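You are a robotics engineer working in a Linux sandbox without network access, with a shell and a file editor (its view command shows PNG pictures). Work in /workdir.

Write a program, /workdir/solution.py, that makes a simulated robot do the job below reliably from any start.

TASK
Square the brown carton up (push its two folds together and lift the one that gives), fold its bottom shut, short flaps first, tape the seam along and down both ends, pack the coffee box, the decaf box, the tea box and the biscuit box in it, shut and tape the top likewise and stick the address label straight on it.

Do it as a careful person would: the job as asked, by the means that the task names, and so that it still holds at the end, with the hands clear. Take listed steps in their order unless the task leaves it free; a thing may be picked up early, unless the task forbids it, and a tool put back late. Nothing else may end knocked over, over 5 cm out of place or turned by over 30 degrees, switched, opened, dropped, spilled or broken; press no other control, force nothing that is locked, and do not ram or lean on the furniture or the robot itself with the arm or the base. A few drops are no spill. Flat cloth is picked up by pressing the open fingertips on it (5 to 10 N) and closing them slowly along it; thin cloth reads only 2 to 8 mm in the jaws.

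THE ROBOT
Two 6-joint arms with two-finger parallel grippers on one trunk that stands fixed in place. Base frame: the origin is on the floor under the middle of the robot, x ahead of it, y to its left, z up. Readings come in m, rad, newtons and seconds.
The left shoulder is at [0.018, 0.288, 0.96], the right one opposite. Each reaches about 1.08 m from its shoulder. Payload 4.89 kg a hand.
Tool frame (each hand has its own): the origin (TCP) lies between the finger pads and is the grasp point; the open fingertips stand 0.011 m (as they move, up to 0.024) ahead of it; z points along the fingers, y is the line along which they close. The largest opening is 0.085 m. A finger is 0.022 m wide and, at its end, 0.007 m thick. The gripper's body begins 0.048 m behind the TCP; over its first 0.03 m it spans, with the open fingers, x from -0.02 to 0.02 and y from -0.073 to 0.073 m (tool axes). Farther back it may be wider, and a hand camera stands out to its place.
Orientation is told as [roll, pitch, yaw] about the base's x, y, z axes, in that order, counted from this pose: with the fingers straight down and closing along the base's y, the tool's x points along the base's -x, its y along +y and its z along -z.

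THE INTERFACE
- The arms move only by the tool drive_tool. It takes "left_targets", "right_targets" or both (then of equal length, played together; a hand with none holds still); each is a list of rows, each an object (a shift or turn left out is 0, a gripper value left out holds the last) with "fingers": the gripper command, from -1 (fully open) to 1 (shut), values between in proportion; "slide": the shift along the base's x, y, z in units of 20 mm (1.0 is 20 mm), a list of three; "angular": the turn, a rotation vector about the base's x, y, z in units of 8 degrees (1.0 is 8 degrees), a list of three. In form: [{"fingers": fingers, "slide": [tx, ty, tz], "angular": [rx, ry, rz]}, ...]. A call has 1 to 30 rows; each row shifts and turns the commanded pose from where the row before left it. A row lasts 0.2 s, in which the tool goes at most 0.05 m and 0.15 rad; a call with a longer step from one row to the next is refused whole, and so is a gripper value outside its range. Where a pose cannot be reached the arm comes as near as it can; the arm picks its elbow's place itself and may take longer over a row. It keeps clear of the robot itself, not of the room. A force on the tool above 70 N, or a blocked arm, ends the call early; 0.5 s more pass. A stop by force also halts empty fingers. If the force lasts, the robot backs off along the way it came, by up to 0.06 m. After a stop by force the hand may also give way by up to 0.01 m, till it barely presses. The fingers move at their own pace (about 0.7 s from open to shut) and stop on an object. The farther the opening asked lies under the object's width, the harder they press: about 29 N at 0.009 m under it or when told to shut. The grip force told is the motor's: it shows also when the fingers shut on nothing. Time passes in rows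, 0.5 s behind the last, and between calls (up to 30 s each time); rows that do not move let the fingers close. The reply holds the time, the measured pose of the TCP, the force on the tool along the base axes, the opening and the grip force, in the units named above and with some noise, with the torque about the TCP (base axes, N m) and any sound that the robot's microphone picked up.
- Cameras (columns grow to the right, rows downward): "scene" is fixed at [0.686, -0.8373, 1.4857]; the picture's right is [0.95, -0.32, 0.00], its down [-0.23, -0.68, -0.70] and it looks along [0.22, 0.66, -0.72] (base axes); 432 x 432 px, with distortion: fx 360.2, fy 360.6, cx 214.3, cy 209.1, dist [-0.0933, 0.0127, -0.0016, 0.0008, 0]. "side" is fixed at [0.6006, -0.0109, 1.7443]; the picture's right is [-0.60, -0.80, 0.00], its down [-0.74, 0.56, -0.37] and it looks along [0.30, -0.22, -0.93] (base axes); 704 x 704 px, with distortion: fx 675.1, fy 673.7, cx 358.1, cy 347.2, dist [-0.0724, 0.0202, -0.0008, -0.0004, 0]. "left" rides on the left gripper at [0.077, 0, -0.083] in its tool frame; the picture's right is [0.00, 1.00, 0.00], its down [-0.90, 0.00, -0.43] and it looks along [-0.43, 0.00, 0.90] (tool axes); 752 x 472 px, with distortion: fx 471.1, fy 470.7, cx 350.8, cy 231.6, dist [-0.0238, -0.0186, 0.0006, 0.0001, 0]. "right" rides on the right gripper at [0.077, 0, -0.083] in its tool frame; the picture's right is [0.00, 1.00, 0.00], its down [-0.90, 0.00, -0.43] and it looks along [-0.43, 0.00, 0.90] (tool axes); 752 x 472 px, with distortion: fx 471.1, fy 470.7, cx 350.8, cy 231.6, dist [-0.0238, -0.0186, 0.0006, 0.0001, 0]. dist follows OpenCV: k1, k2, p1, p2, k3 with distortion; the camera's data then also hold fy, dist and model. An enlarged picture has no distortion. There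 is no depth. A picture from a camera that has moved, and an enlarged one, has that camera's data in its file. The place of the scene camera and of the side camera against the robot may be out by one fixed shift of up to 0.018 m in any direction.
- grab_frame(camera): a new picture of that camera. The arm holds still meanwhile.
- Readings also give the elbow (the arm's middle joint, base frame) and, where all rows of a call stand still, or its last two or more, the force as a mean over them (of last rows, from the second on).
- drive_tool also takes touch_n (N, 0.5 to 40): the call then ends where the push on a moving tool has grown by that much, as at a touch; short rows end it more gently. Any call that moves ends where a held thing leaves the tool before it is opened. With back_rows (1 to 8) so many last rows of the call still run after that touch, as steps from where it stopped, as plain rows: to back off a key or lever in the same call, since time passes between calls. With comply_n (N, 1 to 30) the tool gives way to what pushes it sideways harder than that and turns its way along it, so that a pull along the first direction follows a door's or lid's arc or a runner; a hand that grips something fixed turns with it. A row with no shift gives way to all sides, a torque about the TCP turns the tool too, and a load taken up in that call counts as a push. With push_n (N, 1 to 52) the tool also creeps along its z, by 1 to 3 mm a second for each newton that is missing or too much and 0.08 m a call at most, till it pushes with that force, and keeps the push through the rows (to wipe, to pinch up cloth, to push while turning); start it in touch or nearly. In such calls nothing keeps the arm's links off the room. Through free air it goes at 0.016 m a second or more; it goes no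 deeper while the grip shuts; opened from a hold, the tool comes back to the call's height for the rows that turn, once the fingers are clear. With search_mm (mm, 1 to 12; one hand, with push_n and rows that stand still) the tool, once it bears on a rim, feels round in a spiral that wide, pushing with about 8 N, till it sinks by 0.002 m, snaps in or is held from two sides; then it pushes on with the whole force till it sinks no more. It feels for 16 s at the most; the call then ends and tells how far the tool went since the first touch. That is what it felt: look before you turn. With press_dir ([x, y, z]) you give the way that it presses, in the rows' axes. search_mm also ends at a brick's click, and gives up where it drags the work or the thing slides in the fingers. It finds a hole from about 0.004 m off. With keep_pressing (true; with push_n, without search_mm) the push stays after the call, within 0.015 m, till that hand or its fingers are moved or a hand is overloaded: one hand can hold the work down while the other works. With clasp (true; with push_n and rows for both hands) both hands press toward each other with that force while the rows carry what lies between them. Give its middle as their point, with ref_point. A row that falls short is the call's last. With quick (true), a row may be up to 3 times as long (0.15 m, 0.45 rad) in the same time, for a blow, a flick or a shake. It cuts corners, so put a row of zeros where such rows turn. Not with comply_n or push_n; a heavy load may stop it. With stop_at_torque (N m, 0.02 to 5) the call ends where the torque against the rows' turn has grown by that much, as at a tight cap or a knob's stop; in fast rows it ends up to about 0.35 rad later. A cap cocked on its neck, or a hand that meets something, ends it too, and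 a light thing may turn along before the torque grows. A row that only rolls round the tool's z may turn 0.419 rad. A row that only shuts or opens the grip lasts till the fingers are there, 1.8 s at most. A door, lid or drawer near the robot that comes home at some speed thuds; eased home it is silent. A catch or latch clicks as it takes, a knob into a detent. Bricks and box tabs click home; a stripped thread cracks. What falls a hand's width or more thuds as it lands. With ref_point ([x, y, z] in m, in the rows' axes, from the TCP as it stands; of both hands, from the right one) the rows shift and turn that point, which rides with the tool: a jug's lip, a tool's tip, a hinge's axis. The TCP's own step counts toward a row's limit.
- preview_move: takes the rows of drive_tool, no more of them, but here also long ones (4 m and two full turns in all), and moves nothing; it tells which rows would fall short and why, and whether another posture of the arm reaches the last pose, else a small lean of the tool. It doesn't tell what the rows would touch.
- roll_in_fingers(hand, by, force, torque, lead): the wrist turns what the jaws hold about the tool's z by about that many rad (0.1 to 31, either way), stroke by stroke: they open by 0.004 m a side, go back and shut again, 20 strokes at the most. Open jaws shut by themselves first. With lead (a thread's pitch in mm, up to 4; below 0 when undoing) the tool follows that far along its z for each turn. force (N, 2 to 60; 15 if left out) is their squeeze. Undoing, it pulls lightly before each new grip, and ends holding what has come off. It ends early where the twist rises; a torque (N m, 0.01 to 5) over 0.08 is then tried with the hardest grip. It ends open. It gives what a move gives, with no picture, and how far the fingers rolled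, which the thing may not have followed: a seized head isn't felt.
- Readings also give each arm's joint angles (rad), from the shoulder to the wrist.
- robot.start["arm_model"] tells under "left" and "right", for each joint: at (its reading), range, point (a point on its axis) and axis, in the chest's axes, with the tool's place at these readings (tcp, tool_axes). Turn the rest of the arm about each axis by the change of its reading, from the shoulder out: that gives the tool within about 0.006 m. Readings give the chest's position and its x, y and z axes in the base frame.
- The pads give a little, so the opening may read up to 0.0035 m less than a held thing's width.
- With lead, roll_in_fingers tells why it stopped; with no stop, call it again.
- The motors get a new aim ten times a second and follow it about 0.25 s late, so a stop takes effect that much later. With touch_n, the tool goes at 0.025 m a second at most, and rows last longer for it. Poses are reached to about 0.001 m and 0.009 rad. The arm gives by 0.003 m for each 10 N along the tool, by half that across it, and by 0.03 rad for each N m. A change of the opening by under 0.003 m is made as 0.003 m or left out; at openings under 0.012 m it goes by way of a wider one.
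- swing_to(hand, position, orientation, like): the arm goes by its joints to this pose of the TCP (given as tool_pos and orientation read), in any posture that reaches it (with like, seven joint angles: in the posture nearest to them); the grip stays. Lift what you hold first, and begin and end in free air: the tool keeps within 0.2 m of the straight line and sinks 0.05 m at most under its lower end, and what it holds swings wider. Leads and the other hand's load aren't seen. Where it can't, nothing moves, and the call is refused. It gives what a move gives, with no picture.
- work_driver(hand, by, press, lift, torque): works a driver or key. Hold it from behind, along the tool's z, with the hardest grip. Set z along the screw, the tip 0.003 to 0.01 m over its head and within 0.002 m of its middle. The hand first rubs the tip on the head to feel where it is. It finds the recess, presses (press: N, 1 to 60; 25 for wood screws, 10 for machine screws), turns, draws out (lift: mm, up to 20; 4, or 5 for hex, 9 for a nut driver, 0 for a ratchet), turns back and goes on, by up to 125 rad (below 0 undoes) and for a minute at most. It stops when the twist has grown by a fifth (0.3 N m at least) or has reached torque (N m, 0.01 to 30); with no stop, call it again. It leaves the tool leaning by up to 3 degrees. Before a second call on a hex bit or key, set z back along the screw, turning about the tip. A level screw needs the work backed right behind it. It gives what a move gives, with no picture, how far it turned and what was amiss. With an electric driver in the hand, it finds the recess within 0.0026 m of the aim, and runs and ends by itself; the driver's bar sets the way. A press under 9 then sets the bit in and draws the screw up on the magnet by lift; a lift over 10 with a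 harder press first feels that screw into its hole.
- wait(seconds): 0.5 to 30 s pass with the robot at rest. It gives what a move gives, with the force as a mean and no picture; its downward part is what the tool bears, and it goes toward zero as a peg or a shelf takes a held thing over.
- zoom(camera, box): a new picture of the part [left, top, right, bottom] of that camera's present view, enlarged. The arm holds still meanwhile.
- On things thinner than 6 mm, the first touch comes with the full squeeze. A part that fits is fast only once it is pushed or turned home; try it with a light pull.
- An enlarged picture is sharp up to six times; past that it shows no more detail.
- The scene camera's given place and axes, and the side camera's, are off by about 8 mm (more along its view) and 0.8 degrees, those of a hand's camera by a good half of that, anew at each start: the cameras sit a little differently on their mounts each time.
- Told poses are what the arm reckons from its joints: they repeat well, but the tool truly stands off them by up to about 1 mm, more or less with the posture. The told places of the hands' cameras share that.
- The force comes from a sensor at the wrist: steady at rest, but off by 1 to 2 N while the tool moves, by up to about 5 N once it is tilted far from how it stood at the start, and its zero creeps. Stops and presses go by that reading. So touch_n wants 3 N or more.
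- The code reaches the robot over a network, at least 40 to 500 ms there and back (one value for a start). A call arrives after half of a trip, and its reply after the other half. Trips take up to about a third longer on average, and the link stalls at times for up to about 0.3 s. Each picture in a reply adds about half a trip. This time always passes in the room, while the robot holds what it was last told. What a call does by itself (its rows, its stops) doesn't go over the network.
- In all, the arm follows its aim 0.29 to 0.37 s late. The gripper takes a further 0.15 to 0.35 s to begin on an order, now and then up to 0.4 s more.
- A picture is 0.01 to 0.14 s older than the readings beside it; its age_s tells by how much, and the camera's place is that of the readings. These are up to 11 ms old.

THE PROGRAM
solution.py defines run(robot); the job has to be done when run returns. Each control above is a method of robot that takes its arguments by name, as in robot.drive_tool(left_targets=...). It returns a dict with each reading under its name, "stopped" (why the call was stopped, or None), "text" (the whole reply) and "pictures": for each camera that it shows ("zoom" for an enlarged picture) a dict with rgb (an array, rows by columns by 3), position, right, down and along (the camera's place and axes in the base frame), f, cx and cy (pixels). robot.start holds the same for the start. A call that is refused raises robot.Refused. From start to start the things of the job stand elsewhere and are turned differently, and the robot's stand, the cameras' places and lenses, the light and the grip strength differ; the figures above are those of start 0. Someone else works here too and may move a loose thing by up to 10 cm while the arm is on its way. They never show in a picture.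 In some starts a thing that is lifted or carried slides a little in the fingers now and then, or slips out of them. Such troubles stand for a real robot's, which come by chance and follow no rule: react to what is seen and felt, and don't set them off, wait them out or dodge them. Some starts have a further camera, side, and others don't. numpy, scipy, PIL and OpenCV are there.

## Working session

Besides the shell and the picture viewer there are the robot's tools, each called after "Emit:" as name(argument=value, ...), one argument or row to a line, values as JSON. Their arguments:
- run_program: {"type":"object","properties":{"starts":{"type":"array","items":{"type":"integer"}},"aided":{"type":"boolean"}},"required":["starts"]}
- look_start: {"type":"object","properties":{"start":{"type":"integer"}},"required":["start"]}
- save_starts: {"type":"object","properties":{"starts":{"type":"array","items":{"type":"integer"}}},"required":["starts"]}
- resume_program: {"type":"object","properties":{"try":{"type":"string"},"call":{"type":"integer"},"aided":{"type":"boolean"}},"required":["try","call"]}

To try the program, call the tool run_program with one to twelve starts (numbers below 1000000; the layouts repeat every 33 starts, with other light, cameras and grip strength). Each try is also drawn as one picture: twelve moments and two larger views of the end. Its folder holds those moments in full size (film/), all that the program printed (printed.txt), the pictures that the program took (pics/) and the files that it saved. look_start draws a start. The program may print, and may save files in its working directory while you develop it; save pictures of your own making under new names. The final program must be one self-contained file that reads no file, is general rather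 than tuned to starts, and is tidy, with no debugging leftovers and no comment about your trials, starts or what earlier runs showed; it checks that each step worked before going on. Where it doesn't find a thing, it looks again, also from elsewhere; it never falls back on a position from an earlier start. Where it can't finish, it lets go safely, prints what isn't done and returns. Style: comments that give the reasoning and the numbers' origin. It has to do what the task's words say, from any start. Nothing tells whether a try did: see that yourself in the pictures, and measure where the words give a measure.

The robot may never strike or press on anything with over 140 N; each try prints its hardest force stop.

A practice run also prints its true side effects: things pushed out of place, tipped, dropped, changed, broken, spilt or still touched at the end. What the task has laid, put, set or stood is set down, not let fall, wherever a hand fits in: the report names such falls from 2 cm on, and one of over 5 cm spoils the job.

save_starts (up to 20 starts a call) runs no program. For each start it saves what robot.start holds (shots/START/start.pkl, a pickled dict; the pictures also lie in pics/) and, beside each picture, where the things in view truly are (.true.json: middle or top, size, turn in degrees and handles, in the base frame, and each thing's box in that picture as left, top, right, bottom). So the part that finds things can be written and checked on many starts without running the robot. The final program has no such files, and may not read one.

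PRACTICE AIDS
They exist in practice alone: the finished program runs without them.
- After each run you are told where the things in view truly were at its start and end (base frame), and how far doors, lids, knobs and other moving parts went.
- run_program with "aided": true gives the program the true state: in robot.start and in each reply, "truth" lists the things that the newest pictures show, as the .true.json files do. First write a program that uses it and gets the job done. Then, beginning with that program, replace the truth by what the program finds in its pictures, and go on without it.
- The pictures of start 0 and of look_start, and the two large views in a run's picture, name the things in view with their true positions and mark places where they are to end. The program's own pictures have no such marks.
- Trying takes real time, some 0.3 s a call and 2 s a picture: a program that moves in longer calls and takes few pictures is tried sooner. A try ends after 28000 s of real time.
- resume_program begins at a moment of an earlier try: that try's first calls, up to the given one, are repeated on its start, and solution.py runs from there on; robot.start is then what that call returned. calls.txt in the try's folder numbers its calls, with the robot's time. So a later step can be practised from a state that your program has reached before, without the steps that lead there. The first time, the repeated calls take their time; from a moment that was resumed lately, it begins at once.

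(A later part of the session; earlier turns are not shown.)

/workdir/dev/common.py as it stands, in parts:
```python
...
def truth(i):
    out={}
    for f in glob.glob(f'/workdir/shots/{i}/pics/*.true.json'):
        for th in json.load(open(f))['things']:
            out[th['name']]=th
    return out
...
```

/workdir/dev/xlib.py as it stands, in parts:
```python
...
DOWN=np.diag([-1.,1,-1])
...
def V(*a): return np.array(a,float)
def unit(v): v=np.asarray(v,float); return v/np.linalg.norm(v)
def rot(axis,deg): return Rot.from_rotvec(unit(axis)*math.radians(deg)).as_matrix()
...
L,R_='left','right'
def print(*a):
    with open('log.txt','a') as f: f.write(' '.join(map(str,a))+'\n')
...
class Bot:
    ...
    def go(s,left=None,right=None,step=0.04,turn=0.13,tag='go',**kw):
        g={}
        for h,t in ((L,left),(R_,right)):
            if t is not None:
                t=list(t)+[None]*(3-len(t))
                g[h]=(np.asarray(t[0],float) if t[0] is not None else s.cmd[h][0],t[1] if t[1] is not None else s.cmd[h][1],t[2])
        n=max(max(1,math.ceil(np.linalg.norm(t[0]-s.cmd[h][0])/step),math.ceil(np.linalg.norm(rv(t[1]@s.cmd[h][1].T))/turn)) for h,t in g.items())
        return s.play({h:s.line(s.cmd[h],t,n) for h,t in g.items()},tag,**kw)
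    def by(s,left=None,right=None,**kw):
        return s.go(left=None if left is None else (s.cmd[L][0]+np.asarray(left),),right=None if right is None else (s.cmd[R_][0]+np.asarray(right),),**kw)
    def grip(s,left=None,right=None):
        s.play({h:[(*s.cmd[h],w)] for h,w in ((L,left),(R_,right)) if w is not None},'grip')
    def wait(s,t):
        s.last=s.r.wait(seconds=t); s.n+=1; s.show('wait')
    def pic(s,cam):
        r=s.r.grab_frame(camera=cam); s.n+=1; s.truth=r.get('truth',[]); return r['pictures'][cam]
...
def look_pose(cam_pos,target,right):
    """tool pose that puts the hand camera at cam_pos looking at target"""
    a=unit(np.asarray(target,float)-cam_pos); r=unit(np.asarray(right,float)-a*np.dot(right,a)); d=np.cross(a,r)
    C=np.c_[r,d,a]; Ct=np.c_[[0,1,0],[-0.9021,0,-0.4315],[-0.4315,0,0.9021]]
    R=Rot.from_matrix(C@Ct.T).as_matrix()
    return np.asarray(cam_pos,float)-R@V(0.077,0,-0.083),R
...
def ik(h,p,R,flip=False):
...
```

```bash
cd /workdir && cat dev/xlib.py && cat dev/common.py && cat dev/mont.py && cat dev/mk.sh dev/l
```

```text
"""Exploration helpers (development only)."""
import numpy as np, cv2, math
from scipy.spatial.transform import Rotation as Rot
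np.set_printoptions(precision=4,suppress=True,linewidth=160)
DOWN=np.diag([-1.,1,-1])
X,Y,Z=np.eye(3)
def V(*a): return np.array(a,float)
def unit(v): v=np.asarray(v,float); return v/np.linalg.norm(v)
def rot(axis,deg): return Rot.from_rotvec(unit(axis)*math.radians(deg)).as_matrix()
def frame(z,y):
    z=unit(z); y=unit(np.asarray(y,float)-z*np.dot(y,z)); return np.c_[np.cross(y,z),y,z]
def rv(R): return Rot.from_matrix(R).as_rotvec()
def rpy(R): return Rot.from_matrix(R@DOWN.T).as_euler('xyz')
def fing(w): return float(np.clip(1-2*w/0.085,-1,1))
L,R_='left','right'
def print(*a):
    with open('log.txt','a') as f: f.write(' '.join(map(str,a))+'\n')
def tipext(w): return float(np.interp(w,[0,0.02,0.04,0.06,0.085],[0.0241,0.0242,0.0224,0.019,0.011]))
class Bot:
    def __init__(s,robot):
        s.r=robot; s.last=robot.start; s.cmd={}; s.n=0
        for h in (L,R_): s.sync(h)
    def pos(s,h): return np.array(s.last[h+'_tool_pos'])
    def ori(s,h): return Rot.from_euler('xyz',s.last[h+'_orientation']).as_matrix()@DOWN
    def force(s,h): return np.array(s.last[h+'_wrist_force'])
    def width(s,h): return s.last[h+'_gripper_width']
    def sync(s,h): s.cmd[h]=(s.pos(h),s.ori(h))
    def show(s,tag='',hands=(L,R_)):
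        o=f"[{s.n}] {tag} t={s.last['t']}"
        for h in hands:
            o+=f" | {h[0].upper()} p={s.pos(h)} e={np.round((s.pos(h)-s.cmd[h][0])*1000).astype(int)} F={s.force(h)} w={s.width(h)}"
        print(o)
        extra=[l for l in s.last['text'].split('\n') if not l.startswith(('t:','left','right','chest'))]
        if extra: print('     >>',[e[:110] for e in extra])
    def rows(s,h,poses):
        p,R=s.cmd[h]; out=[]
        for e in poses:
            row={'slide':((e[0]-p)/0.02).tolist(),'angular':(np.degrees(rv(e[1]@R.T))/8).tolist()}
            if len(e)>2 and e[2] is not None: row['fingers']=fing(e[2])
            out.append(row); p,R=e[0],e[1]
        return out
    def play(s,paths,tag='',quiet=False,**kw):
        n=max(len(v) for v in paths.values())
        paths={h:list(v)+[v[-1]]*(n-len(v)) for h,v in paths.items()}
        for i in range(0,n,30):
            a={h+'_targets':s.rows(h,v[i:i+30]) for h,v in paths.items()}
            s.last=s.r.drive_tool(**a,**kw); s.n+=1
            for h,v in paths.items(): s.cmd[h]=tuple(v[i:i+30][-1][:2])
            if not quiet or s.last['stopped']: s.show(tag,tuple(paths))
            far=any(np.linalg.norm(s.pos(h)-s.cmd[h][0])>0.03 for h in paths)
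            if s.last['stopped'] or 'push_n' in kw or far:
                for h in paths: s.sync(h)
                if s.last['stopped']: return s.last['stopped']
    def line(s,a,b,n):
        w=rv(b[1]@a[1].T)
        return [(a[0]+(b[0]-a[0])*k/n,Rot.from_rotvec(w*k/n).as_matrix()@a[1],b[2] if len(b)>2 else None) for k in range(1,n+1)]
    def go(s,left=None,right=None,step=0.04,turn=0.13,tag='go',**kw):
        g={}
        for h,t in ((L,left),(R_,right)):
            if t is not None:
                t=list(t)+[None]*(3-len(t))
                g[h]=(np.asarray(t[0],float) if t[0] is not None else s.cmd[h][0],t[1] if t[1] is not None else s.cmd[h][1],t[2])
        n=max(max(1,math.ceil(np.linalg.norm(t[0]-s.cmd[h][0])/step),math.ceil(np.linalg.norm(rv(t[1]@s.cmd[h][1].T))/turn)) for h,t in g.items())
        return s.play({h:s.line(s.cmd[h],t,n) for h,t in g.items()},tag,**kw)
    def by(s,left=None,right=None,**kw):
        return s.go(left=None if left is None else (s.cmd[L][0]+np.asarray(left),),right=None if right is None else (s.cmd[R_][0]+np.asarray(right),),**kw)
    def grip(s,left=None,right=None):
        s.play({h:[(*s.cmd[h],w)] for h,w in ((L,left),(R_,right)) if w is not None},'grip')
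    def wait(s,t):
        s.last=s.r.wait(seconds=t); s.n+=1; s.show('wait')
    def pic(s,cam):
        r=s.r.grab_frame(camera=cam); s.n+=1; s.truth=r.get('truth',[]); return r['pictures'][cam]
    def zoom(s,cam,P,half):
        p=s.cams[cam]
        c=np.array([p['right'],p['down'],p['along']])@(np.asarray(P)-p['position'])
        u,v=p['f']*c[0]/c[2]+p['cx'], p['f']*c[1]/c[2]+p['cy']; h=p['f']*half/c[2]
        H,W=p['rgb'].shape[:2]
        u=np.clip(u,h,W-h); v=np.clip(v,h,H-h)
        r=s.r.zoom(camera=cam,box=[int(u-h),int(v-h),int(u+h),int(v+h)]); s.n+=1; s.truth=r.get('truth',[]); return r['pictures']['zoom']
    def tr(s,word='carton'):
        sh=lambda n:''.join(w[0].upper() if k else w[:2] for k,w in enumerate(n.replace('brown carton','').split())) or 'C'
        print('   truth:',' '.join(f"{sh(t['name'])}="+(f"{t['now']:.0f}" if 'now' in t else f"{t.get('centre',t.get('top'))}y{t.get('yaw')}t{t.get('tilt')}") for t in sorted(s.truth,key=lambda t:('now' in t,t['name'])) if word in t['name']))
def look_pose(cam_pos,target,right):
    """tool pose that puts the hand camera at cam_pos looking at target"""
    a=unit(np.asarray(target,float)-cam_pos); r=unit(np.asarray(right,float)-a*np.dot(right,a)); d=np.cross(a,r)
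    C=np.c_[r,d,a]; Ct=np.c_[[0,1,0],[-0.9021,0,-0.4315],[-0.4315,0,0.9021]]
    R=Rot.from_matrix(C@Ct.T).as_matrix()
    return np.asarray(cam_pos,float)-R@V(0.077,0,-0.083),R
A1,A2,D4,D5,D6=0.4254,0.3920,0.1340,0.1000,0.2420
QLO=V(-2.967,-1.658,0.035,-1.152,-2.967,-3.054); QHI=V(2.967,1.955,2.862,4.765,2.967,3.054)
def ik(h,p,R,flip=False):
    s=1 if h==R_ else -1
    z=R[:,2]; w=p-D6*z-V(0.06,-0.42*s,0.96); r=math.hypot(w[0],w[1])
    psi=math.atan2(w[1],w[0])-s*math.asin(min(1,D4/r))
    u=V(math.cos(psi),math.sin(psi),0); n=np.cross(Z,u)
    q5=math.acos(np.clip(s*z@n,-1,1))*(-1 if flip else 1)
    d=(z-s*n*math.cos(q5))/(math.sin(q5) or 1e-9)
    phi=math.atan2(-d@u,-d[2]); e=math.cos(phi)*u-math.sin(phi)*Z
    w1=w-D5*e; a,b=w1@u,w1[2]; D=math.hypot(a,b)
    q3=math.acos(np.clip((D*D-A1*A1-A2*A2)/(2*A1*A2),-1,1))
    q2=math.atan2(a,b)-math.atan2(A2*math.sin(q3),A1+A2*math.cos(q3))
    q4=(q2+q3-phi+1.337)%(2*math.pi)-1.337
    q6=s*math.atan2(-R[:,0]@np.cross(z,e),-R[:,0]@e)
    o=V(0.06,-0.42*s,0.96)
    el=o+A1*(math.sin(q2)*u+math.cos(q2)*Z)
    return dict(q=V(s*psi,q2,q3,q4,q5,q6),slack=A1+A2-D,wrist=w+o,w1=w1+o,w1out=w1+o-s*n*0.127,elbow=el+s*n*0.007,n=n*s)
import pickle, json, numpy as np, cv2, glob, os
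from PIL import Image
def load(i): return pickle.load(open(f'/workdir/shots/{i}/start.pkl','rb'))
def truth(i):
    out={}
    for f in glob.glob(f'/workdir/shots/{i}/pics/*.true.json'):
        for th in json.load(open(f))['things']:
            out[th['name']]=th
    return out
def K(p): return np.array([[p['f'],0,p['cx']],[0,p.get('fy',p['f']),p['cy']],[0,0,1.]])
def Rm(p): return np.array([p['right'],p['down'],p['along']],float)
def proj(p,P):
    P=np.asarray(P,float); sh=P.shape[:-1]
    c=(P.reshape(-1,3)-np.asarray(p['position']))@Rm(p).T
    x=c[:,0]/c[:,2]; y=c[:,1]/c[:,2]
    if 'dist' in p:
        k1,k2,p1,p2,k3=p['dist']; r2=x*x+y*y
        g=1+k1*r2+k2*r2**2+k3*r2**3
        x,y=x*g+2*p1*x*y+p2*(r2+2*x*x), y*g+p1*(r2+2*y*y)+2*p2*x*y
    return np.stack([p['f']*x+p['cx'],p.get('fy',p['f'])*y+p['cy']],-1).reshape(sh+(2,))
def ray(p,uv):
    uv=np.asarray(uv,float).reshape(-1,1,2)
    n=cv2.undistortPoints(uv,K(p),np.asarray(p.get('dist',np.zeros(5)),float)).reshape(-1,2)
    d=np.c_[n,np.ones(len(n))]@Rm(p)
    return d/np.linalg.norm(d,axis=1,keepdims=True)
def onz(p,uv,z):
    d=ray(p,uv); o=np.asarray(p['position'])
    return o+d*((z-o[2])/d[:,2:3])
def topview(p,z,x0,x1,y0,y1,res):
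    xs=np.arange(x1,x0,-res); ys=np.arange(y1,y0,-res)
    X,Y=np.meshgrid(xs,ys,indexing='ij')
    uv=proj(p,np.stack([X,Y,np.full_like(X,z)],-1)).astype(np.float32)
    return cv2.remap(p['rgb'],uv[...,0],uv[...,1],cv2.INTER_LINEAR)
def loadpic(path):
    p=json.load(open(path.replace('.png','.json')))
    p['rgb']=np.array(Image.open(path).convert('RGB'))
    return p
def planeview(p,O,ex,ey,x0,x1,y0,y1,res,grid=0.01):
    """picture resampled on plane O+x*ex+y*ey; x right, y up"""
    xs=np.arange(x0,x1,res); ys=np.arange(y1,y0,-res)
    Xg,Yg=np.meshgrid(xs,ys)
    P=np.asarray(O)+Xg[...,None]*np.asarray(ex)+Yg[...,None]*np.asarray(ey)
    uv=proj(p,P).astype(np.float32)
    im=cv2.remap(p['rgb'],uv[...,0],uv[...,1],cv2.INTER_CUBIC)
    if grid:
        o=im.copy()
        for x in np.arange(np.ceil(x0/grid)*grid,x1,grid):
            u=int(round((x-x0)/res)); cv2.line(o,(u,0),(u,im.shape[0]),(0,255,255),1)
            cv2.putText(im,f'{x*1000:.0f}',(u+2,12),0,0.38,(255,255,0),1)
        for y in np.arange(np.ceil(y0/grid)*grid,y1,grid):
            v=int(round((y1-y)/res)); cv2.line(o,(0,v),(im.shape[1],v),(0,255,255),1)
            cv2.putText(im,f'{y*1000:.0f}',(2,v-2),0,0.38,(255,255,0),1)
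        im=cv2.addWeighted(im,0.75,o,0.25,0)
    return im
def run(n): return glob.glob(f'/workdir/runs/{n}*')[0]
def save(im,name='m'): Image.fromarray(im).save(f'/workdir/{name}.png')
import sys,glob,cv2,numpy as np,os
# usage: mont.py run cols cell [filter...]  -> /workdir/m.png
run=sys.argv[1]
if run=='last': run=sorted(glob.glob('/workdir/runs/*'),key=os.path.getmtime)[-1]
elif not os.path.isdir(run): run=glob.glob(f'/workdir/runs/{run}*')[0]
cols=int(sys.argv[2]); cell=int(sys.argv[3]); flt=sys.argv[4:]
fs=[f for f in sorted(glob.glob(run+'/pics/*.png')) if not os.path.basename(f).startswith('000')]
if flt==['film']: fs=sorted(glob.glob(run+'/film/*.png'))
elif flt:
    def ok(f):
        b=os.path.basename(f); n=int(b.split('_')[0])
        for x in flt:
            if '-' in x:
                a,c=x.split('-')
                if int(a)<=n<=int(c): return True
            elif x.isdigit():
                if int(x)==n: return True
            elif x in b: return True
        return False
    fs=[f for f in fs if ok(f)]
ims=[cv2.imread(f) for f in fs]
ch=int(cell*max(i.shape[0]/i.shape[1] for i in ims))
out=[]
for f,im in zip(fs,ims):
    k=min(cell/im.shape[1],ch/im.shape[0]); im=cv2.resize(im,None,fx=k,fy=k,interpolation=cv2.INTER_AREA if k<1 else cv2.INTER_CUBIC)
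    c=np.zeros((ch,cell,3),np.uint8); c[:im.shape[0],:im.shape[1]]=im[:ch,:cell]
    cv2.putText(c,os.path.basename(f)[:-4],(4,16),0,0.55,(0,255,255),2); out.append(c)
while len(out)%cols: out.append(out[0]*0)
cv2.imwrite('/workdir/m.png',np.vstack([np.hstack(out[i:i+cols]) for i in range(0,len(out),cols)]))
print(run,len(fs))
#!/bin/bash
# mk.sh : solution.py = xlib + stdin
cat /workdir/dev/xlib.py - > /workdir/solution.py; python3 -m py_compile /workdir/solution.py
#!/bin/bash
d=$(ls -dt /workdir/runs/*/ | head -1); echo $d; cut -c1-${W:-210} $d/log.txt | tail -${1:-40}
```

```bash
cd /workdir && cat dev/x_sq.py; ls shots/0 shots/0/pics; cat shots/0/pics/*scene*.true.json | head -120
```

```text
w=0.05
def RLf(t): return rot(X,-t)@rot(Z,-90)@DOWN
def RRf(t): return rot(X,t)@rot(Z,90)@DOWN
def tcp(edge,R): return edge-R@V(-0.011,0,tipext(w))
def square(b):
    RL=RLf(9); RR=RRf(12)
    pl=tcp(V(0.77,-0.095+0.003,0.7440),RL); pr=tcp(V(0.77,-0.465-0.008,0.7490),RR)
    b.go(left=(pl+Z*0.15,RL,w),right=(pr+Z*0.15,RR,w))
    b.go(left=(pl,RL),right=(pr,RR),step=0.02)
    b.by(right=Y*0.03,step=0.002,touch_n=5)
    b.by(right=Y*0.005)
    b.by(right=Z*0.012+Y*0.001,step=0.004)
    b.by(left=-Y*0.005,right=Y*0.005,step=0.001)
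    b.by(left=Y*0.005,right=-Y*0.005+Z*0.005,step=0.001)
    yA=-0.095+0.004
    def poses(a,back=0):
        tl=np.interp(a,[10,60,90,130],[9,12,32,55]); RL=RLf(tl)
        el=V(0.77,yA+np.interp(a,[10,30,90],[0.0,0.002,0.004]),0.7405+0.022*math.sin(math.radians(tl)))
        tr=np.interp(a,[10,60,90,130],[12,12,20,40]); RR=RRf(tr); r=math.radians(a)
        rad=0.15-np.interp(a,[25,60],[0,0.015]); out=np.interp(a,[10,25,60],[0,0.0,0.0035])
        er=V(0.77,yA-0.22-rad*math.cos(r)-out*math.sin(r)+np.interp(a,[10,30],[0.004,0.001]),0.7435+rad*math.sin(r)-out*math.cos(r))
        return (tcp(el,RL),RL),(tcp(er,RR),RR)
    def sweep(a0,a1):
        ps=[poses(a) for a in np.linspace(a0,a1,int(abs(a1-a0)/3)+2)]
        b.play({L:[p[0] for p in ps],R_:[p[1] for p in ps]},f'to{a1}')
    return sweep
shots/0:
pics
start.pkl

shots/0/pics:
000_left.json
000_left.png
000_left.true.json
000_right.json
000_right.png
000_right.true.json
000_scene.json
000_scene.png
000_scene.true.json
000_side.json
000_side.png
000_side.true.json
{"time_s": 0.0, "things": [{"name": "brown carton", "centre": [0.836, -0.292, 0.742], "size": [0.22, 0.101, 0.004], "yaw": -63.0, "tilt": 0, "foot_top_z": [0.74, 0.743]}, {"name": "coffee box", "centre": [0.737, -0.089, 0.761], "size": [0.09, 0.056, 0.042], "yaw": 99.0, "tilt": 0, "foot_top_z": [0.74, 0.782], "box": [131, 182, 162, 219]}, {"name": "brown carton inside", "top": [0.796, -0.312, 0.818], "size": [0.208, 0.138], "yaw": -63.0}, {"name": "decaf box", "centre": [0.922, 0.162, 0.761], "size": [0.09, 0.056, 0.042], "yaw": 30.0, "tilt": 0, "foot_top_z": [0.74, 0.782], "box": [171, 126, 202, 154]}, {"name": "tea box", "centre": [0.834, -0.088, 0.76], "size": [0.075, 0.052, 0.04], "yaw": -24.0, "tilt": 0, "foot_top_z": [0.74, 0.78], "box": [165, 181, 195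, 206]}, {"name": "biscuit box", "centre": [0.715, 0.05, 0.759], "size": [0.085, 0.048, 0.038], "yaw": 2.0, "tilt": 0, "foot_top_z": [0.74, 0.778], "box": [116, 160, 147, 184]}, {"name": "address label", "centre": [1.008, -0.134, 0.815], "size": [0.062, 0.16, 0.0], "yaw": -95.0, "tilt": 0, "foot_top_z": [0.814, 0.816], "box": [213, 166, 274, 188]}, {"name": "brown carton left bottom flap", "centre": [0.744, -0.299, 0.748], "handles": [[0.728, -0.334, 0.749]], "moves": "turns", "axis": [0.45, -0.89, 0.03], "pivot": [0.778, -0.282, 0.748], "now": 0.0, "shut_open": [90.0, 0.0], "box": [137, 237, 197, 287]}, {"name": "brown carton front bottom flap", "centre": [0.756, -0.332, 0.742], "handles": [[0.714, -0.314, 0.742]], "moves": "turns", "axis": [-0.45, 0.89, 0.0], "pivot": [0.79, -0.315, 0.742], "now": 0.0, "shut_open": [90.0, 0.0], "box": [136, 254, 197, 310]}, {"name": "brown carton left wall", "centre": [0.82, -0.261, 0.748], "moves": "turns", "axis": [-0.89, -0.45, 0.0], "pivot": [0.854, -0.328, 0.749], "now": 2.0, "shut_open": [90.0, 0.0], "box": [159, 217, 224, 268]}, {"name": "brown carton back bottom flap", "centre": [0.824, -0.466, 0.751], "handles": [[0.813, -0.511, 0.751]], "moves": "turns", "axis": [0.45, -0.89, 0.0], "pivot": [0.858, -0.449, 0.751], "now": 0.0, "shut_open": [90.0, 0.0], "box": [173, 271, 266, 354]}]}
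```

View /workdir/start0/pics/000_side.png

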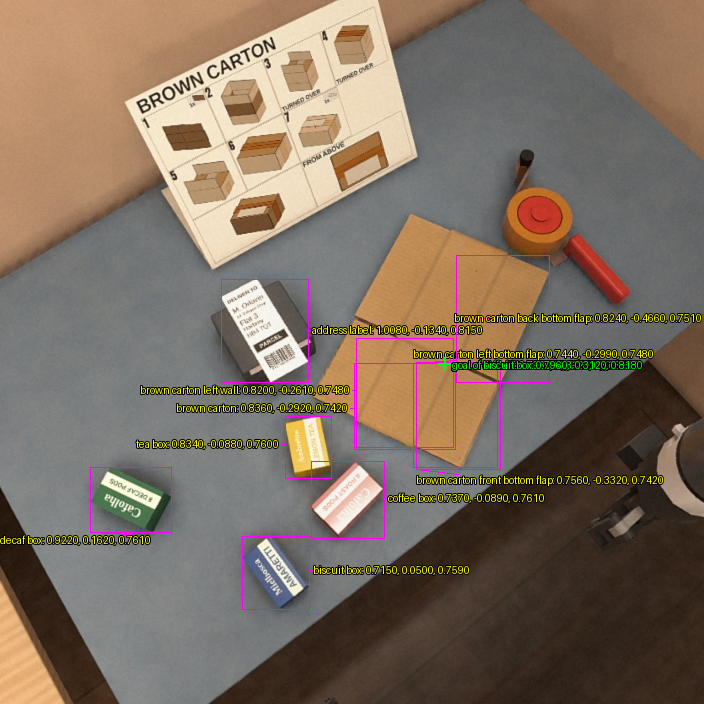

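```bash
cd /workdir && python3 - <<'E'
import sys; sys.path.insert(0,'dev')
from common import *
t=truth(15)
for k,v in t.items():
    print(k,{a:b for a,b in v.items() if a not in('name','box')})
E
cat runs/012_start15/calls.txt | cut -c1-150 | tail -50
```

```text
brown carton {'centre': [0.77, -0.205, 0.742], 'size': [0.22, 0.101, 0.004], 'yaw': -90.0, 'tilt': 0, 'foot_top_z': [0.74, 0.743]}
coffee box {'centre': [0.757, 0.027, 0.761], 'size': [0.09, 0.056, 0.042], 'yaw': 16.0, 'tilt': 0, 'foot_top_z': [0.74, 0.782]}
brown carton inside {'top': [0.725, -0.205, 0.818], 'size': [0.208, 0.138], 'yaw': -90.0}
decaf box {'centre': [0.642, 0.18, 0.761], 'size': [0.09, 0.056, 0.042], 'yaw': -93.0, 'tilt': 0, 'foot_top_z': [0.74, 0.782]}
tea box {'centre': [0.763, 0.136, 0.76], 'size': [0.075, 0.052, 0.04], 'yaw': 19.0, 'tilt': 0, 'foot_top_z': [0.74, 0.78]}
biscuit box {'centre': [0.95, -0.104, 0.759], 'size': [0.085, 0.048, 0.038], 'yaw': 96.0, 'tilt': 0, 'foot_top_z': [0.74, 0.778]}
address label {'centre': [0.933, 0.02, 0.815], 'size': [0.062, 0.16, 0.0], 'yaw': -90.0, 'tilt': 0, 'foot_top_z': [0.814, 0.816]}
brown carton back bottom flap {'centre': [0.681, -0.355, 0.751], 'handles': [[0.651, -0.391, 0.751]], 'moves': 'turns', 'axis': [0.0, -1.0, 0.0], 'pivot': [0.719, -0.355, 0.751], 'now': 0.0, 'shut_open': [90.0, 0.0]}
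brown carton back wall {'centre': [0.77, -0.355, 0.751], 'moves': 'turns', 'axis': [-1.0, 0.0, 0.0], 'pivot': [0.77, -0.465, 0.749], 'now': 178.0, 'shut_open': [90.0, 0.0]}
brown carton right bottom flap {'centre': [0.685, -0.39, 0.744], 'handles': [[0.655, -0.366, 0.744]], 'moves': 'turns', 'axis': [0.0, 1.0, -0.03], 'pivot': [0.723, -0.39, 0.744], 'now': -0.0, 'shut_open': [90.0, 0.0]}
brown carton right wall {'centre': [0.77, -0.39, 0.744], 'moves': 'turns', 'axis': [-1.0, 0.0, 0.0], 'pivot': [0.77, -0.315, 0.743], 'now': 2.0, 'shut_open': [90.0, 0.0]}
brown carton back top flap {'centre': [0.859, -0.355, 0.751], 'handles': [[0.889, -0.355, 0.751]], 'moves': 'turns', 'axis': [0.0, 1.0, 0.0], 'pivot': [0.821, -0.355, 0.751], 'now': 0.0, 'shut_open': [90.0, 0.0]}
brown carton front bottom flap {'centre': [0.681, -0.205, 0.742], 'handles': [[0.651, -0.169, 0.742]], 'moves': 'turns', 'axis': [0.0, 1.0, 0.0], 'pivot': [0.719, -0.205, 0.742], 'now': 0.0, 'shut_open': [90.0, 0.0]}
brown carton left bottom flap {'centre': [0.685, -0.17, 0.748], 'handles': [[0.655, -0.194, 0.749]], 'moves': 'turns', 'axis': [0.0, -1.0, 0.03], 'pivot': [0.723, -0.17, 0.748], 'now': 0.0, 'shut_open': [90.0, 0.0]}
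brown carton left wall {'centre': [0.77, -0.17, 0.748], 'moves': 'turns', 'axis': [-1.0, 0.0, 0.0], 'pivot': [0.77, -0.245, 0.749], 'now': 2.0, 'shut_open': [90.0, 0.0]}
brown carton front top flap {'centre': [0.859, -0.205, 0.742], 'handles': [[0.889, -0.205, 0.742]], 'moves': 'turns', 'axis': [0.0, -1.0, 0.0], 'pivot': [0.821, -0.205, 0.742], 'now': 0.0, 'shut_open': [90.0, 0.0]}
14 28.1 s drive_tool
15 28.2 s zoom
16 33.8 s drive_tool
17 33.8 s zoom
18 38.1 s drive_tool
19 38.2 s zoom
20 44.0 s drive_tool
21 44.1 s zoom
22 48.4 s drive_tool
23 48.5 s zoom
24 59.1 s wait
25 59.2 s zoom
26 59.3 s grab_frame
27 60.6 s drive_tool
28 61.7 s drive_tool
29 63.2 s drive_tool
30 63.3 s zoom
31 66.0 s drive_tool
32 67.7 s drive_tool
33 69.0 s drive_tool
34 71.0 s drive_tool
35 72.0 s drive_tool
36 72.0 s zoom
37 75.0 s drive_tool
38 75.0 s grab_frame
39 75.2 s grab_frame
40 76.1 s drive_tool
41 77.7 s drive_tool
42 79.0 s drive_tool
43 80.5 s wait
44 83.2 s drive_tool
45 83.3 s zoom
46 86.0 s drive_tool
47 86.1 s zoom
48 89.6 s drive_tool
49 89.7 s zoom
50 93.3 s drive_tool
51 93.3 s zoom
52 97.7 s drive_tool
53 97.7 s zoom
54 100.1 s drive_tool
55 100.2 s zoom
56 104.9 s drive_tool
57 105.0 s zoom
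58 110.1 s drive_tool
59 110.2 s zoom
60 115.3 s drive_tool
61 115.4 s zoom
62 131.0 s wait
63 131.1 s zoom
```

```bash
cd /workdir && python3 dev/mont.py 012 3 420 && dev/l 40; tail -40 solution.py
```

```text
/workdir/runs/012_start15 12
/workdir/runs/012_start15/
[1] go t=76.1 | L p=[ 0.6548 -0.1455  0.7681] e=[0 0 3] F=[-1.3  2.3 10. ] w=0.0
[2] go t=77.7 | R p=[ 0.6262 -0.3949  0.8999] e=[0 0 1] F=[-0.8 -1.1 -0.3] w=0.0
[3] go t=79.0 | R p=[ 0.6595 -0.3652  0.8406] e=[0 0 0] F=[-0.3 -1.4 -0.2] w=0.0
[4] wait t=80.5 | L p=[ 0.6548 -0.1456  0.7681] e=[0 0 3] F=[-1.4  2.4 10.1] w=0.0 | R p=[ 0.6591 -0.3652  0.8409] e=[0 0 0] F=[-0.5 -1.1  0. ] w=0.0
[5] to20 t=83.2 | R p=[ 0.659  -0.3393  0.8331] e=[0 0 0] F=[-0.7 -1.2  0.1] w=0.0
   truth: C=[0.777, -0.206, 0.742]y-92.0t0 in=[0.732, -0.205, 0.819]y-92.0tNone baBF=0 baW=92 frBF=-0 leBF=0 leTF=0 leW=88 riBF=2 riTF=-0 riW=88
[7] to-10 t=86.0 | R p=[ 0.6597 -0.3655  0.8414] e=[0 0 1] F=[-0.3 -0.2 -0.2] w=0.0
   truth: C=[0.777, -0.206, 0.742]y-92.0t0 in=[0.732, -0.205, 0.819]y-92.0tNone baBF=0 baW=106 frBF=-0 leBF=0 leTF=0 leW=74 riBF=2 riTF=-0 riW=74
[9] to45 t=89.6 | R p=[ 0.6683 -0.3196  0.8278] e=[0 0 1] F=[-0.9 -1.2  0.1] w=0.0
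   truth: C=[0.777, -0.206, 0.742]y-92.0t0 in=[0.732, -0.205, 0.819]y-92.0tNone baBF=0 baW=78 frBF=-0 frTF=0 leBF=0 leW=102 riBF=2 riTF=-0 riW=102
[11] to-10 t=93.3 | R p=[ 0.6595 -0.3652  0.8407] e=[0 0 0] F=[-0.7 -0.4  0.3] w=0.0
   truth: C=[0.777, -0.207, 0.742]y-92.0t0 in=[0.732, -0.205, 0.819]y-92.0tNone baBF=0 baW=106 frBF=-0 leBF=0 leTF=0 leW=74 riBF=2 riTF=-0 riW=74
[13] to70 t=97.7 | R p=[ 0.686  -0.3057  0.8236] e=[0 0 1] F=[-0.9 -1.2  0.8] w=0.0
   truth: C=[0.777, -0.207, 0.742]y-92.0t0 in=[0.732, -0.205, 0.819]y-92.0tNone baBF=0 baW=68 frBF=-0 frTF=0 leBF=0 leW=112 riBF=3 riTF=-0 riW=112
[15] to90 t=100.1 | R p=[ 0.7034 -0.3007  0.8217] e=[0 0 0] F=[-1.  -2.   0.1] w=0.0
   truth: C=[0.777, -0.206, 0.742]y-92.0t0 in=[0.732, -0.205, 0.819]y-92.0tNone baBF=0 baW=62 frBF=-0 frTF=0 leBF=0 leW=118 riBF=2 riTF=-0 riW=118
[17] to0 t=104.9 | R p=[ 0.6577 -0.3567  0.838 ] e=[0 0 0] F=[-0.3 -0.8 -0.2] w=0.0
   truth: C=[0.777, -0.206, 0.742]y-92.0t0 in=[0.732, -0.205, 0.819]y-92.0tNone baBF=0 baW=102 frBF=-0 leBF=0 leTF=0 leW=78 riBF=2 riTF=-0 riW=78
[19] to105 t=110.1 | R p=[ 0.7171 -0.3014  0.8214] e=[0 0 0] F=[-1.  -1.5  0.6] w=0.0
   truth: C=[0.777, -0.206, 0.742]y-92.0t0 in=[0.732, -0.205, 0.819]y-92.0tNone baBF=0 baW=61 frBF=-0 frTF=0 leBF=0 leW=119 riBF=2 riTF=-0 riW=119
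[21] to0 t=115.3 | R p=[ 0.6578 -0.3567  0.838 ] e=[0 0 0] F=[-0.3 -0.7  0. ] w=0.0
   truth: C=[0.777, -0.206, 0.742]y-92.0t0 in=[0.732, -0.205, 0.819]y-92.0tNone baBF=0 baW=102 frBF=-0 leBF=0 leTF=0 leW=78 riBF=2 riTF=-0 riW=78
[23] wait t=131.0 | L p=[ 0.6549 -0.1456  0.7681] e=[0 0 3] F=[-1.4  1.8  9.9] w=0.0 | R p=[ 0.6578 -0.3567  0.838 ] e=[0 0 0] F=[-0.4 -0.5 -0.1] w=0.0
   truth: C=[0.777, -0.206, 0.742]y-92.0t0 in=[0.732, -0.205, 0.819]y-92.0tNone baBF=0 baW=102 frBF=-0 leBF=0 leTF=0 leW=78 riBF=2 riTF=-0 riW=78
def look_pose(cam_pos,target,right):
    """tool pose that puts the hand camera at cam_pos looking at target"""
    a=unit(np.asarray(target,float)-cam_pos); r=unit(np.asarray(right,float)-a*np.dot(right,a)); d=np.cross(a,r)
    C=np.c_[r,d,a]; Ct=np.c_[[0,1,0],[-0.9021,0,-0.4315],[-0.4315,0,0.9021]]
    R=Rot.from_matrix(C@Ct.T).as_matrix()
    return np.asarray(cam_pos,float)-R@V(0.077,0,-0.083),R
A1,A2,D4,D5,D6=0.4254,0.3920,0.1340,0.1000,0.2420
QLO=V(-2.967,-1.658,0.035,-1.152,-2.967,-3.054); QHI=V(2.967,1.955,2.862,4.765,2.967,3.054)
def ik(h,p,R,flip=False):
    s=1 if h==R_ else -1
    z=R[:,2]; w=p-D6*z-V(0.06,-0.42*s,0.96); r=math.hypot(w[0],w[1])
    psi=math.atan2(w[1],w[0])-s*math.asin(min(1,D4/r))
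    u=V(math.cos(psi),math.sin(psi),0); n=np.cross(Z,u)
    q5=math.acos(np.clip(s*z@n,-1,1))*(-1 if flip else 1)
    d=(z-s*n*math.cos(q5))/(math.sin(q5) or 1e-9)
    phi=math.atan2(-d@u,-d[2]); e=math.cos(phi)*u-math.sin(phi)*Z
    w1=w-D5*e; a,b=w1@u,w1[2]; D=math.hypot(a,b)
    q3=math.acos(np.clip((D*D-A1*A1-A2*A2)/(2*A1*A2),-1,1))
    q2=math.atan2(a,b)-math.atan2(A2*math.sin(q3),A1+A2*math.cos(q3))
    q4=(q2+q3-phi+1.337)%(2*math.pi)-1.337
    q6=s*math.atan2(-R[:,0]@np.cross(z,e),-R[:,0]@e)
    o=V(0.06,-0.42*s,0.96)
    el=o+A1*(math.sin(q2)*u+math.cos(q2)*Z)
    return dict(q=V(s*psi,q2,q3,q4,q5,q6),slack=A1+A2-D,wrist=w+o,w1=w1+o,w1out=w1+o-s*n*0.127,elbow=el+s*n*0.007,n=n*s)
def run(robot):
    b=Bot(robot); b.cams={'side':robot.grab_frame(camera='side')['pictures']['side']}
    def look(): b.zoom('side',V(0.72,-0.25,0.8),0.2); b.tr()
    b.by(left=-Z*0.003)
    z=unit([0.62,0.62,-0.45]); RR=frame(z,np.cross(Z,z))
    ex=V(-1,0.035,0); n=V(0.034,0.96,-0.28); H=V(0.725,-0.336,0.825)
    def tip(a,gap=0):
        a=math.radians(a); d=ex*math.cos(a)+n*math.sin(a); o=ex*math.sin(a)-n*math.cos(a)
        return (H+d*0.052+o*(0.008+gap)-z*0.024,RR)
    b.go(right=(tip(0,0.04)[0]+V(-0.03,0,0.05),RR)); b.go(right=tip(-10))
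    b.wait(1)
    a=-10
    for a1 in (20,-10,45,-10,70,90,0,105,0):
        b.play({R_:[tip(x) for x in np.linspace(a,a1,int(abs(a1-a)/6)+2)]+[tip(a1)]*3},f'to{a1}'); a=a1
        look()
    b.wait(15); look()
```

View /workdir/m.png

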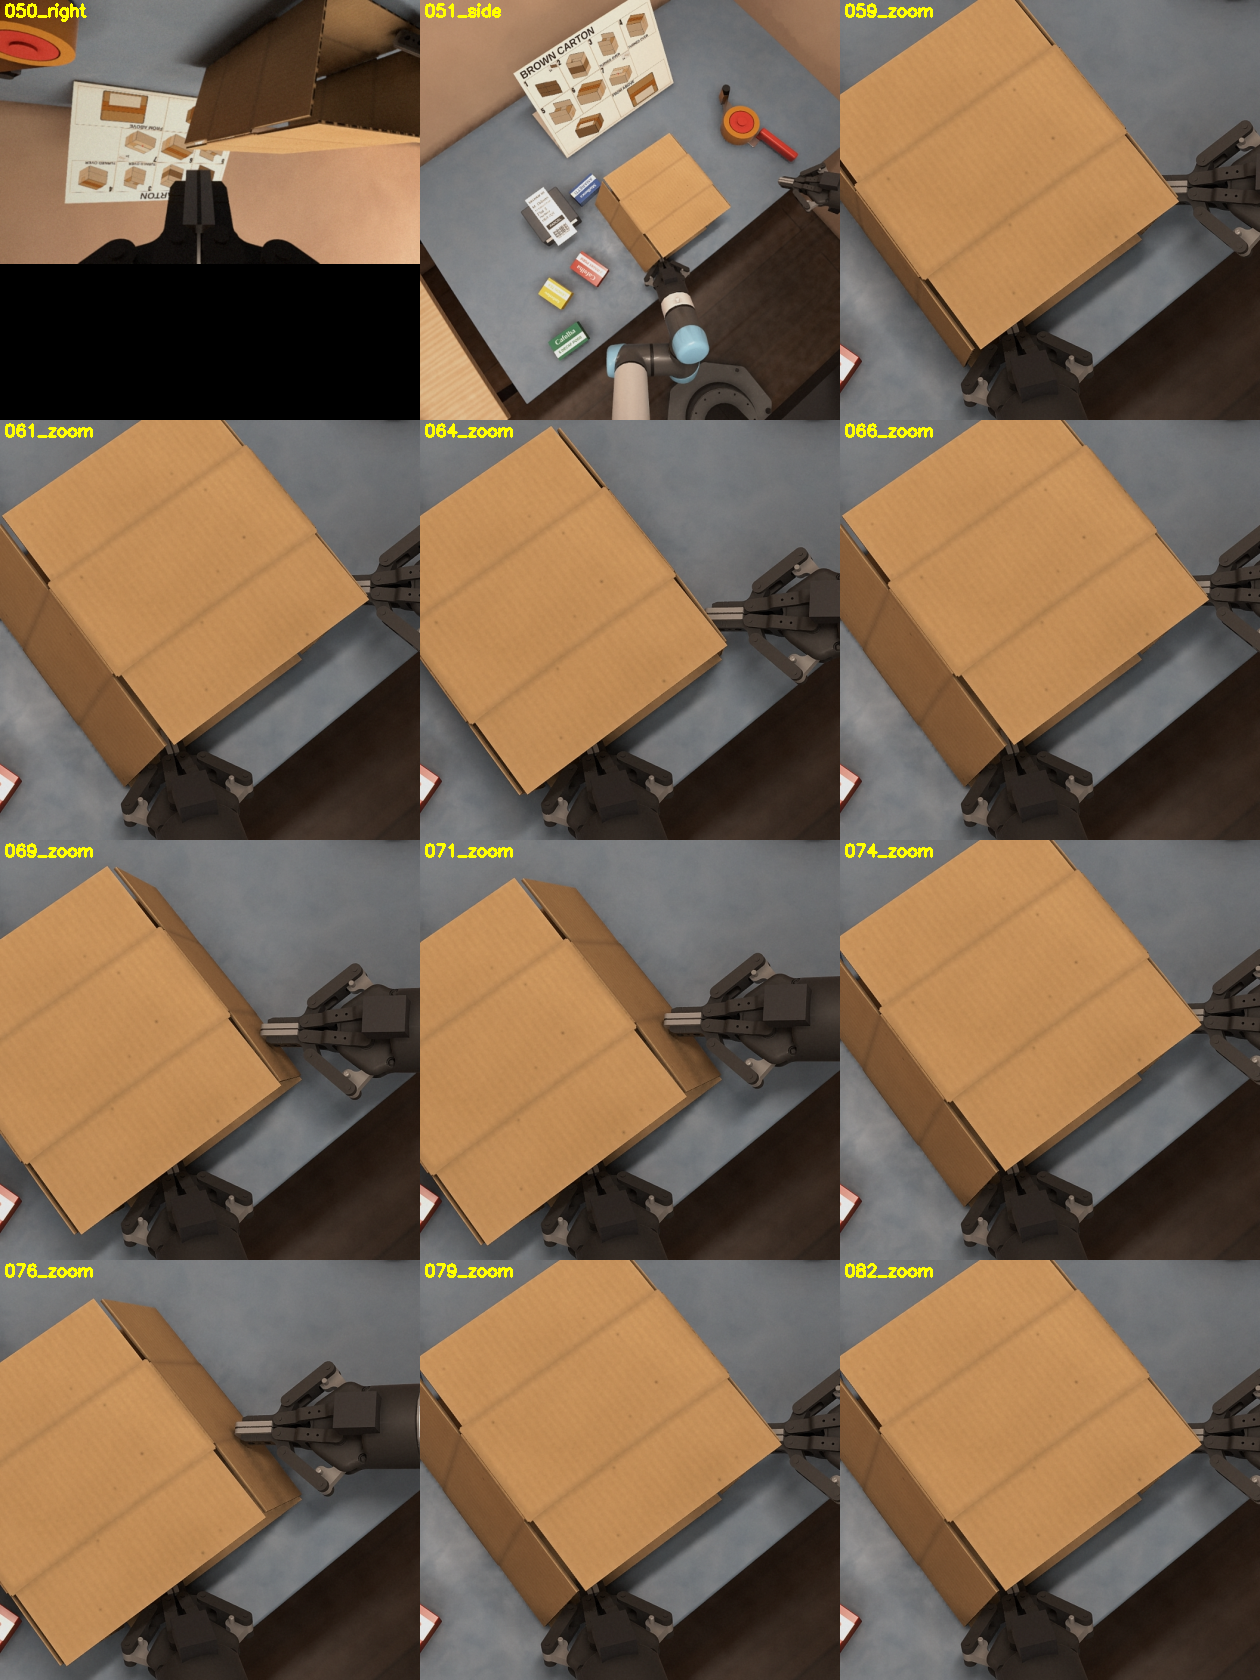

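```bash
cd /workdir && python3 - <<'E'
import sys; sys.path.insert(0,'dev')
from common import *
for s in (15,23,1,2,3):
    t=truth(s)
    print(s,[ (k,v) for k,v in t.items() if 'gun' in k or 'tape' in k])
E
dev/mk.sh <<'E'
def run(robot):
    b=Bot(robot)
    print([t['name'] for t in robot.start.get('truth',[])])
    G=V(0.700,-0.639,0.769); gx=V(math.cos(math.radians(10)),math.sin(math.radians(10)),0); gy=np.cross(Z,gx)
    N=G+gx*0.225-gy*0.02
    def shot(c,t,right):
        p,R=look_pose(c,t,right); print(ik(R_,p,R)['slack'])
        b.go(right=(p,R)); b.pic('right')
    b.go(right=(V(0.7,-0.55,1.05),DOWN,0.085))
    shot(N+Z*0.20-gx*0.0,N+gx*0.0-Z*0.0,gy)
    shot(N+Z*0.19-gx*0.10,N,gy)
    shot(N+Z*0.17-gx*0.05-gy*0.12,N,unit(gy-gx*1.5))
    shot(N+Z*0.17-gx*0.05+gy*0.12,N,unit(gy+gx*1.5))
    shot(G+gx*0.07+Z*0.22,G+gx*0.07,gy)
    b.go(right=(G+gx*0.04+Z*0.15,rot(Z,10)@DOWN,0.06)); b.wait(1); print(b.last['right_ft_torque'])
    b.pic('right')
    b.go(right=(G+gx*0.04+Z*0.002,rot(Z,10)@DOWN,0.06)); b.pic('right')
    b.grip(right=0); print(b.last['right_grasp_force'])
    b.by(right=Z*0.05,step=0.01); b.wait(1); print(b.last['right_ft_torque']); b.pic('right')
    b.by(right=Z*0.1); b.wait(5); print(b.last['right_ft_torque']); b.pic('right'); b.pic('scene'); print(b.truth)
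E
```

```text
15 []
23 [('red tape gun', {'name': 'red tape gun', 'centre': [0.789, -0.606, 0.769], 'size': [0.307, 0.125, 0.058], 'yaw': 10.0, 'tilt': 0, 'foot_top_z': [0.74, 0.798], 'handles': [[0.7, -0.639, 0.769]]})]
1 []
2 []
3 [('red tape gun', {'name': 'red tape gun', 'centre': [0.696, -0.558, 0.769], 'size': [0.307, 0.125, 0.058], 'yaw': 3.0, 'tilt': 0, 'foot_top_z': [0.74, 0.798], 'handles': [[0.603, -0.58, 0.769]]})]
```

Emit:
run_program(
  starts=[15],
  aided=true,
)

```text
start 15: the program ran to its end; ended at 33 s after 24 calls; force stops 0; side effects: parcel gun is still touched; picture: runs/013_start15/film.png
truly, at the start (base frame, m): brown carton middle [0.77, -0.205, 0.742], turned -90.0 degrees; coffee box middle [0.757, 0.027, 0.761], turned 16.0 degrees; brown carton inside top [0.725, -0.205, 0.818], turned -90.0 degrees; decaf box middle [0.642, 0.18, 0.761], turned -93.0 degrees; tea box middle [0.763, 0.136, 0.76], turned 19.0 degrees; biscuit box middle [0.95, -0.104, 0.759], turned 96.0 degrees; address label middle [0.933, 0.02, 0.815], turned -90.0 degrees; brown carton back bottom flap middle [0.681, -0.355, 0.751], turned to 0.0 degrees (shut 90.0, open 0.0); brown carton back wall middle [0.77, -0.355, 0.751], turned to 178.0 degrees (shut 90.0, open 0.0); brown carton right bottom flap middle [0.685, -0.39, 0.744], turned to -0.0 degrees (shut 90.0, open 0.0); brown carton right wall middle [0.77, -0.39, 0.744], turned to 2.0 degrees (shut 90.0, open 0.0); brown carton back top flap middle [0.859, -0.355, 0.751], turned to 0.0 degrees (shut 90.0, open 0.0); brown carton front bottom flap middle [0.681, -0.205, 0.742], turned to 0.0 degrees (shut 90.0, open 0.0); brown carton left bottom flap middle [0.685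, -0.17, 0.748], turned to 0.0 degrees (shut 90.0, open 0.0); brown carton left wall middle [0.77, -0.17, 0.748], turned to 2.0 degrees (shut 90.0, open 0.0); brown carton front top flap middle [0.859, -0.205, 0.742], turned to 0.0 degrees (shut 90.0, open 0.0)
truly, at the end (base frame, m): brown carton middle [0.77, -0.205, 0.742], turned -90.0 degrees; coffee box middle [0.757, 0.027, 0.761], turned 16.0 degrees; brown carton inside top [0.725, -0.205, 0.818], turned -90.0 degrees; decaf box middle [0.642, 0.18, 0.761], turned -93.0 degrees; tea box middle [0.763, 0.136, 0.76], turned 19.0 degrees; biscuit box middle [0.95, -0.104, 0.759], turned 96.0 degrees; address label middle [0.933, 0.02, 0.815], turned -90.0 degrees; red tape gun middle [0.789, -0.606, 0.919], turned 10.0 degrees; brown carton right wall middle [0.77, -0.39, 0.744], turned to 2.0 degrees (shut 90.0, open 0.0); brown carton right bottom flap middle [0.685, -0.39, 0.744], turned to -0.0 degrees (shut 90.0, open 0.0); brown carton right top flap middle [0.855, -0.39, 0.744], turned to -0.0 degrees (shut 90.0, open 0.0); brown carton back wall middle [0.77, -0.355, 0.751], turned to 178.0 degrees (shut 90.0, open 0.0); brown carton back bottom flap middle [0.681, -0.355, 0.751], turned to 0.0 degrees (shut 90.0, open 0.0); brown carton back top flap middle [0.859, -0.355, 0.751], turned to 0.0 degrees (shut 90.0, open 0.0); brown carton left bottom flap middle [0.685, -0.17, 0.748], turned to 0.0 degrees (shut 90.0, open 0.0)
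truly, parts that move: brown carton back bottom flap turns from 90 (shut) to 0 (open) degrees: 0 at the start, 0 to 0 on the way, 0 at the end; brown carton back wall turns from 90 (shut) to 0 (open) degrees: 178 at the start, 178 to 178 on the way, 178 at the end; brown carton right bottom flap turns from 90 (shut) to 0 (open) degrees: -0 at the start, -0 to -0 on the way, -0 at the end; brown carton right wall turns from 90 (shut) to 0 (open) degrees: 2 at the start, 2 to 2 on the way, 2 at the end; brown carton back top flap turns from 90 (shut) to 0 (open) degrees: 0 at the start, 0 to 0 on the way, 0 at the end; brown carton front bottom flap turns from 90 (shut) to 0 (open) degrees: 0 at the start, 0 to 0 on the way, 0 at the end; brown carton left bottom flap turns from 90 (shut) to 0 (open) degrees: 0 at the start, 0 to 0 on the way, 0 at the end; brown carton left wall turns from 90 (shut) to 0 (open) degrees: 2 at the start, 2 to 2 on the way, 2 at the end
```

```bash
cd /workdir && python3 dev/mont.py last 2 752 right && W=260 dev/l 40 | grep -v "^\[{'name"
```

```text
/workdir/runs/013_start15 9
/workdir/runs/013_start15/
['brown carton', 'coffee box', 'brown carton inside', 'decaf box', 'tea box', 'biscuit box', 'address label', 'brown carton back bottom flap', 'brown carton back wall', 'brown carton right bottom flap', 'brown carton right wall', 'brown carton back top flap', 
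[1] go t=2.1 | R p=[ 0.7001 -0.5501  1.05  ] e=[0 0 0] F=[ 0.1 -0.2  0.1] w=0.0853
-0.11156927984207654
[2] go t=4.2 | R p=[ 0.87   -0.5919  0.9224] e=[-88  22  62] F=[0.  0.4 0.2] w=0.0853
0.05043705205522764
[4] go t=5.8 | R p=[ 0.9049 -0.6235  0.8799] e=[-1  0  1] F=[ 0.3 -0.1  0.1] w=0.0853
-0.003278979929742687
[6] go t=8.6 | R p=[ 0.9198 -0.6576  0.8734] e=[-2  0  0] F=[-0.3  0.1  0.6] w=0.0853
0.07175268272971747
[8] go t=12.8 | R p=[ 0.9077 -0.5856  0.8737] e=[-1 -1  0] F=[0.9 0.  0.2] w=0.0853
0.03559443116005245
[10] go t=15.6 | R p=[ 0.8008 -0.6211  0.8821] e=[-1  0  1] F=[ 0.6  0.7 -0.5] w=0.0853
[12] go t=17.2 | R p=[ 0.7384 -0.6324  0.9201] e=[-1  0  1] F=[-0.1  0.2 -0.1] w=0.0599
[13] wait t=18.8 | L p=[0.5447 0.1323 1.0283] e=[0 0 0] F=[-0.4  0.   0. ] w=0.0853 | R p=[ 0.7379 -0.6327  0.9201] e=[-1 -1  1] F=[ 0.3  0.5 -0.2] w=0.0599
[-0.07, 0.07, 0.0]
[15] go t=20.4 | R p=[ 0.7377 -0.6322  0.7724] e=[-2  0  1] F=[0.3 0.  0. ] w=0.0605
[17] grip t=22.2 | R p=[ 0.7375 -0.6322  0.7725] e=[-2  0  1] F=[0.1 0.4 0.6] w=0.0219
43.5
[18] go t=24.3 | R p=[ 0.7376 -0.6319  0.8219] e=[-2  0  1] F=[ 0.8  0.8 -4.5] w=0.0219
[19] wait t=25.8 | L p=[0.5448 0.1322 1.0283] e=[0 0 0] F=[-0.5 -0.1 -0.1] w=0.0853 | R p=[ 0.7377 -0.6318  0.8222] e=[-2  0  1] F=[ 0.6  0.  -4.4] w=0.0219
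[-0.13, 0.42, 0.0]
[21] go t=27.2 | R p=[ 0.7379 -0.6326  0.9219] e=[-1 -1  1] F=[ 0.5  0.1 -4.5] w=0.0219
[22] wait t=32.8 | L p=[0.5448 0.1322 1.0283] e=[0 0 0] F=[-0.3 -0.3  0.3] w=0.0853 | R p=[ 0.738  -0.6325  0.9219] e=[-1  0  1] F=[ 0.5  0.4 -4.6] w=0.0219
[-0.18, 0.39, -0.02]
```

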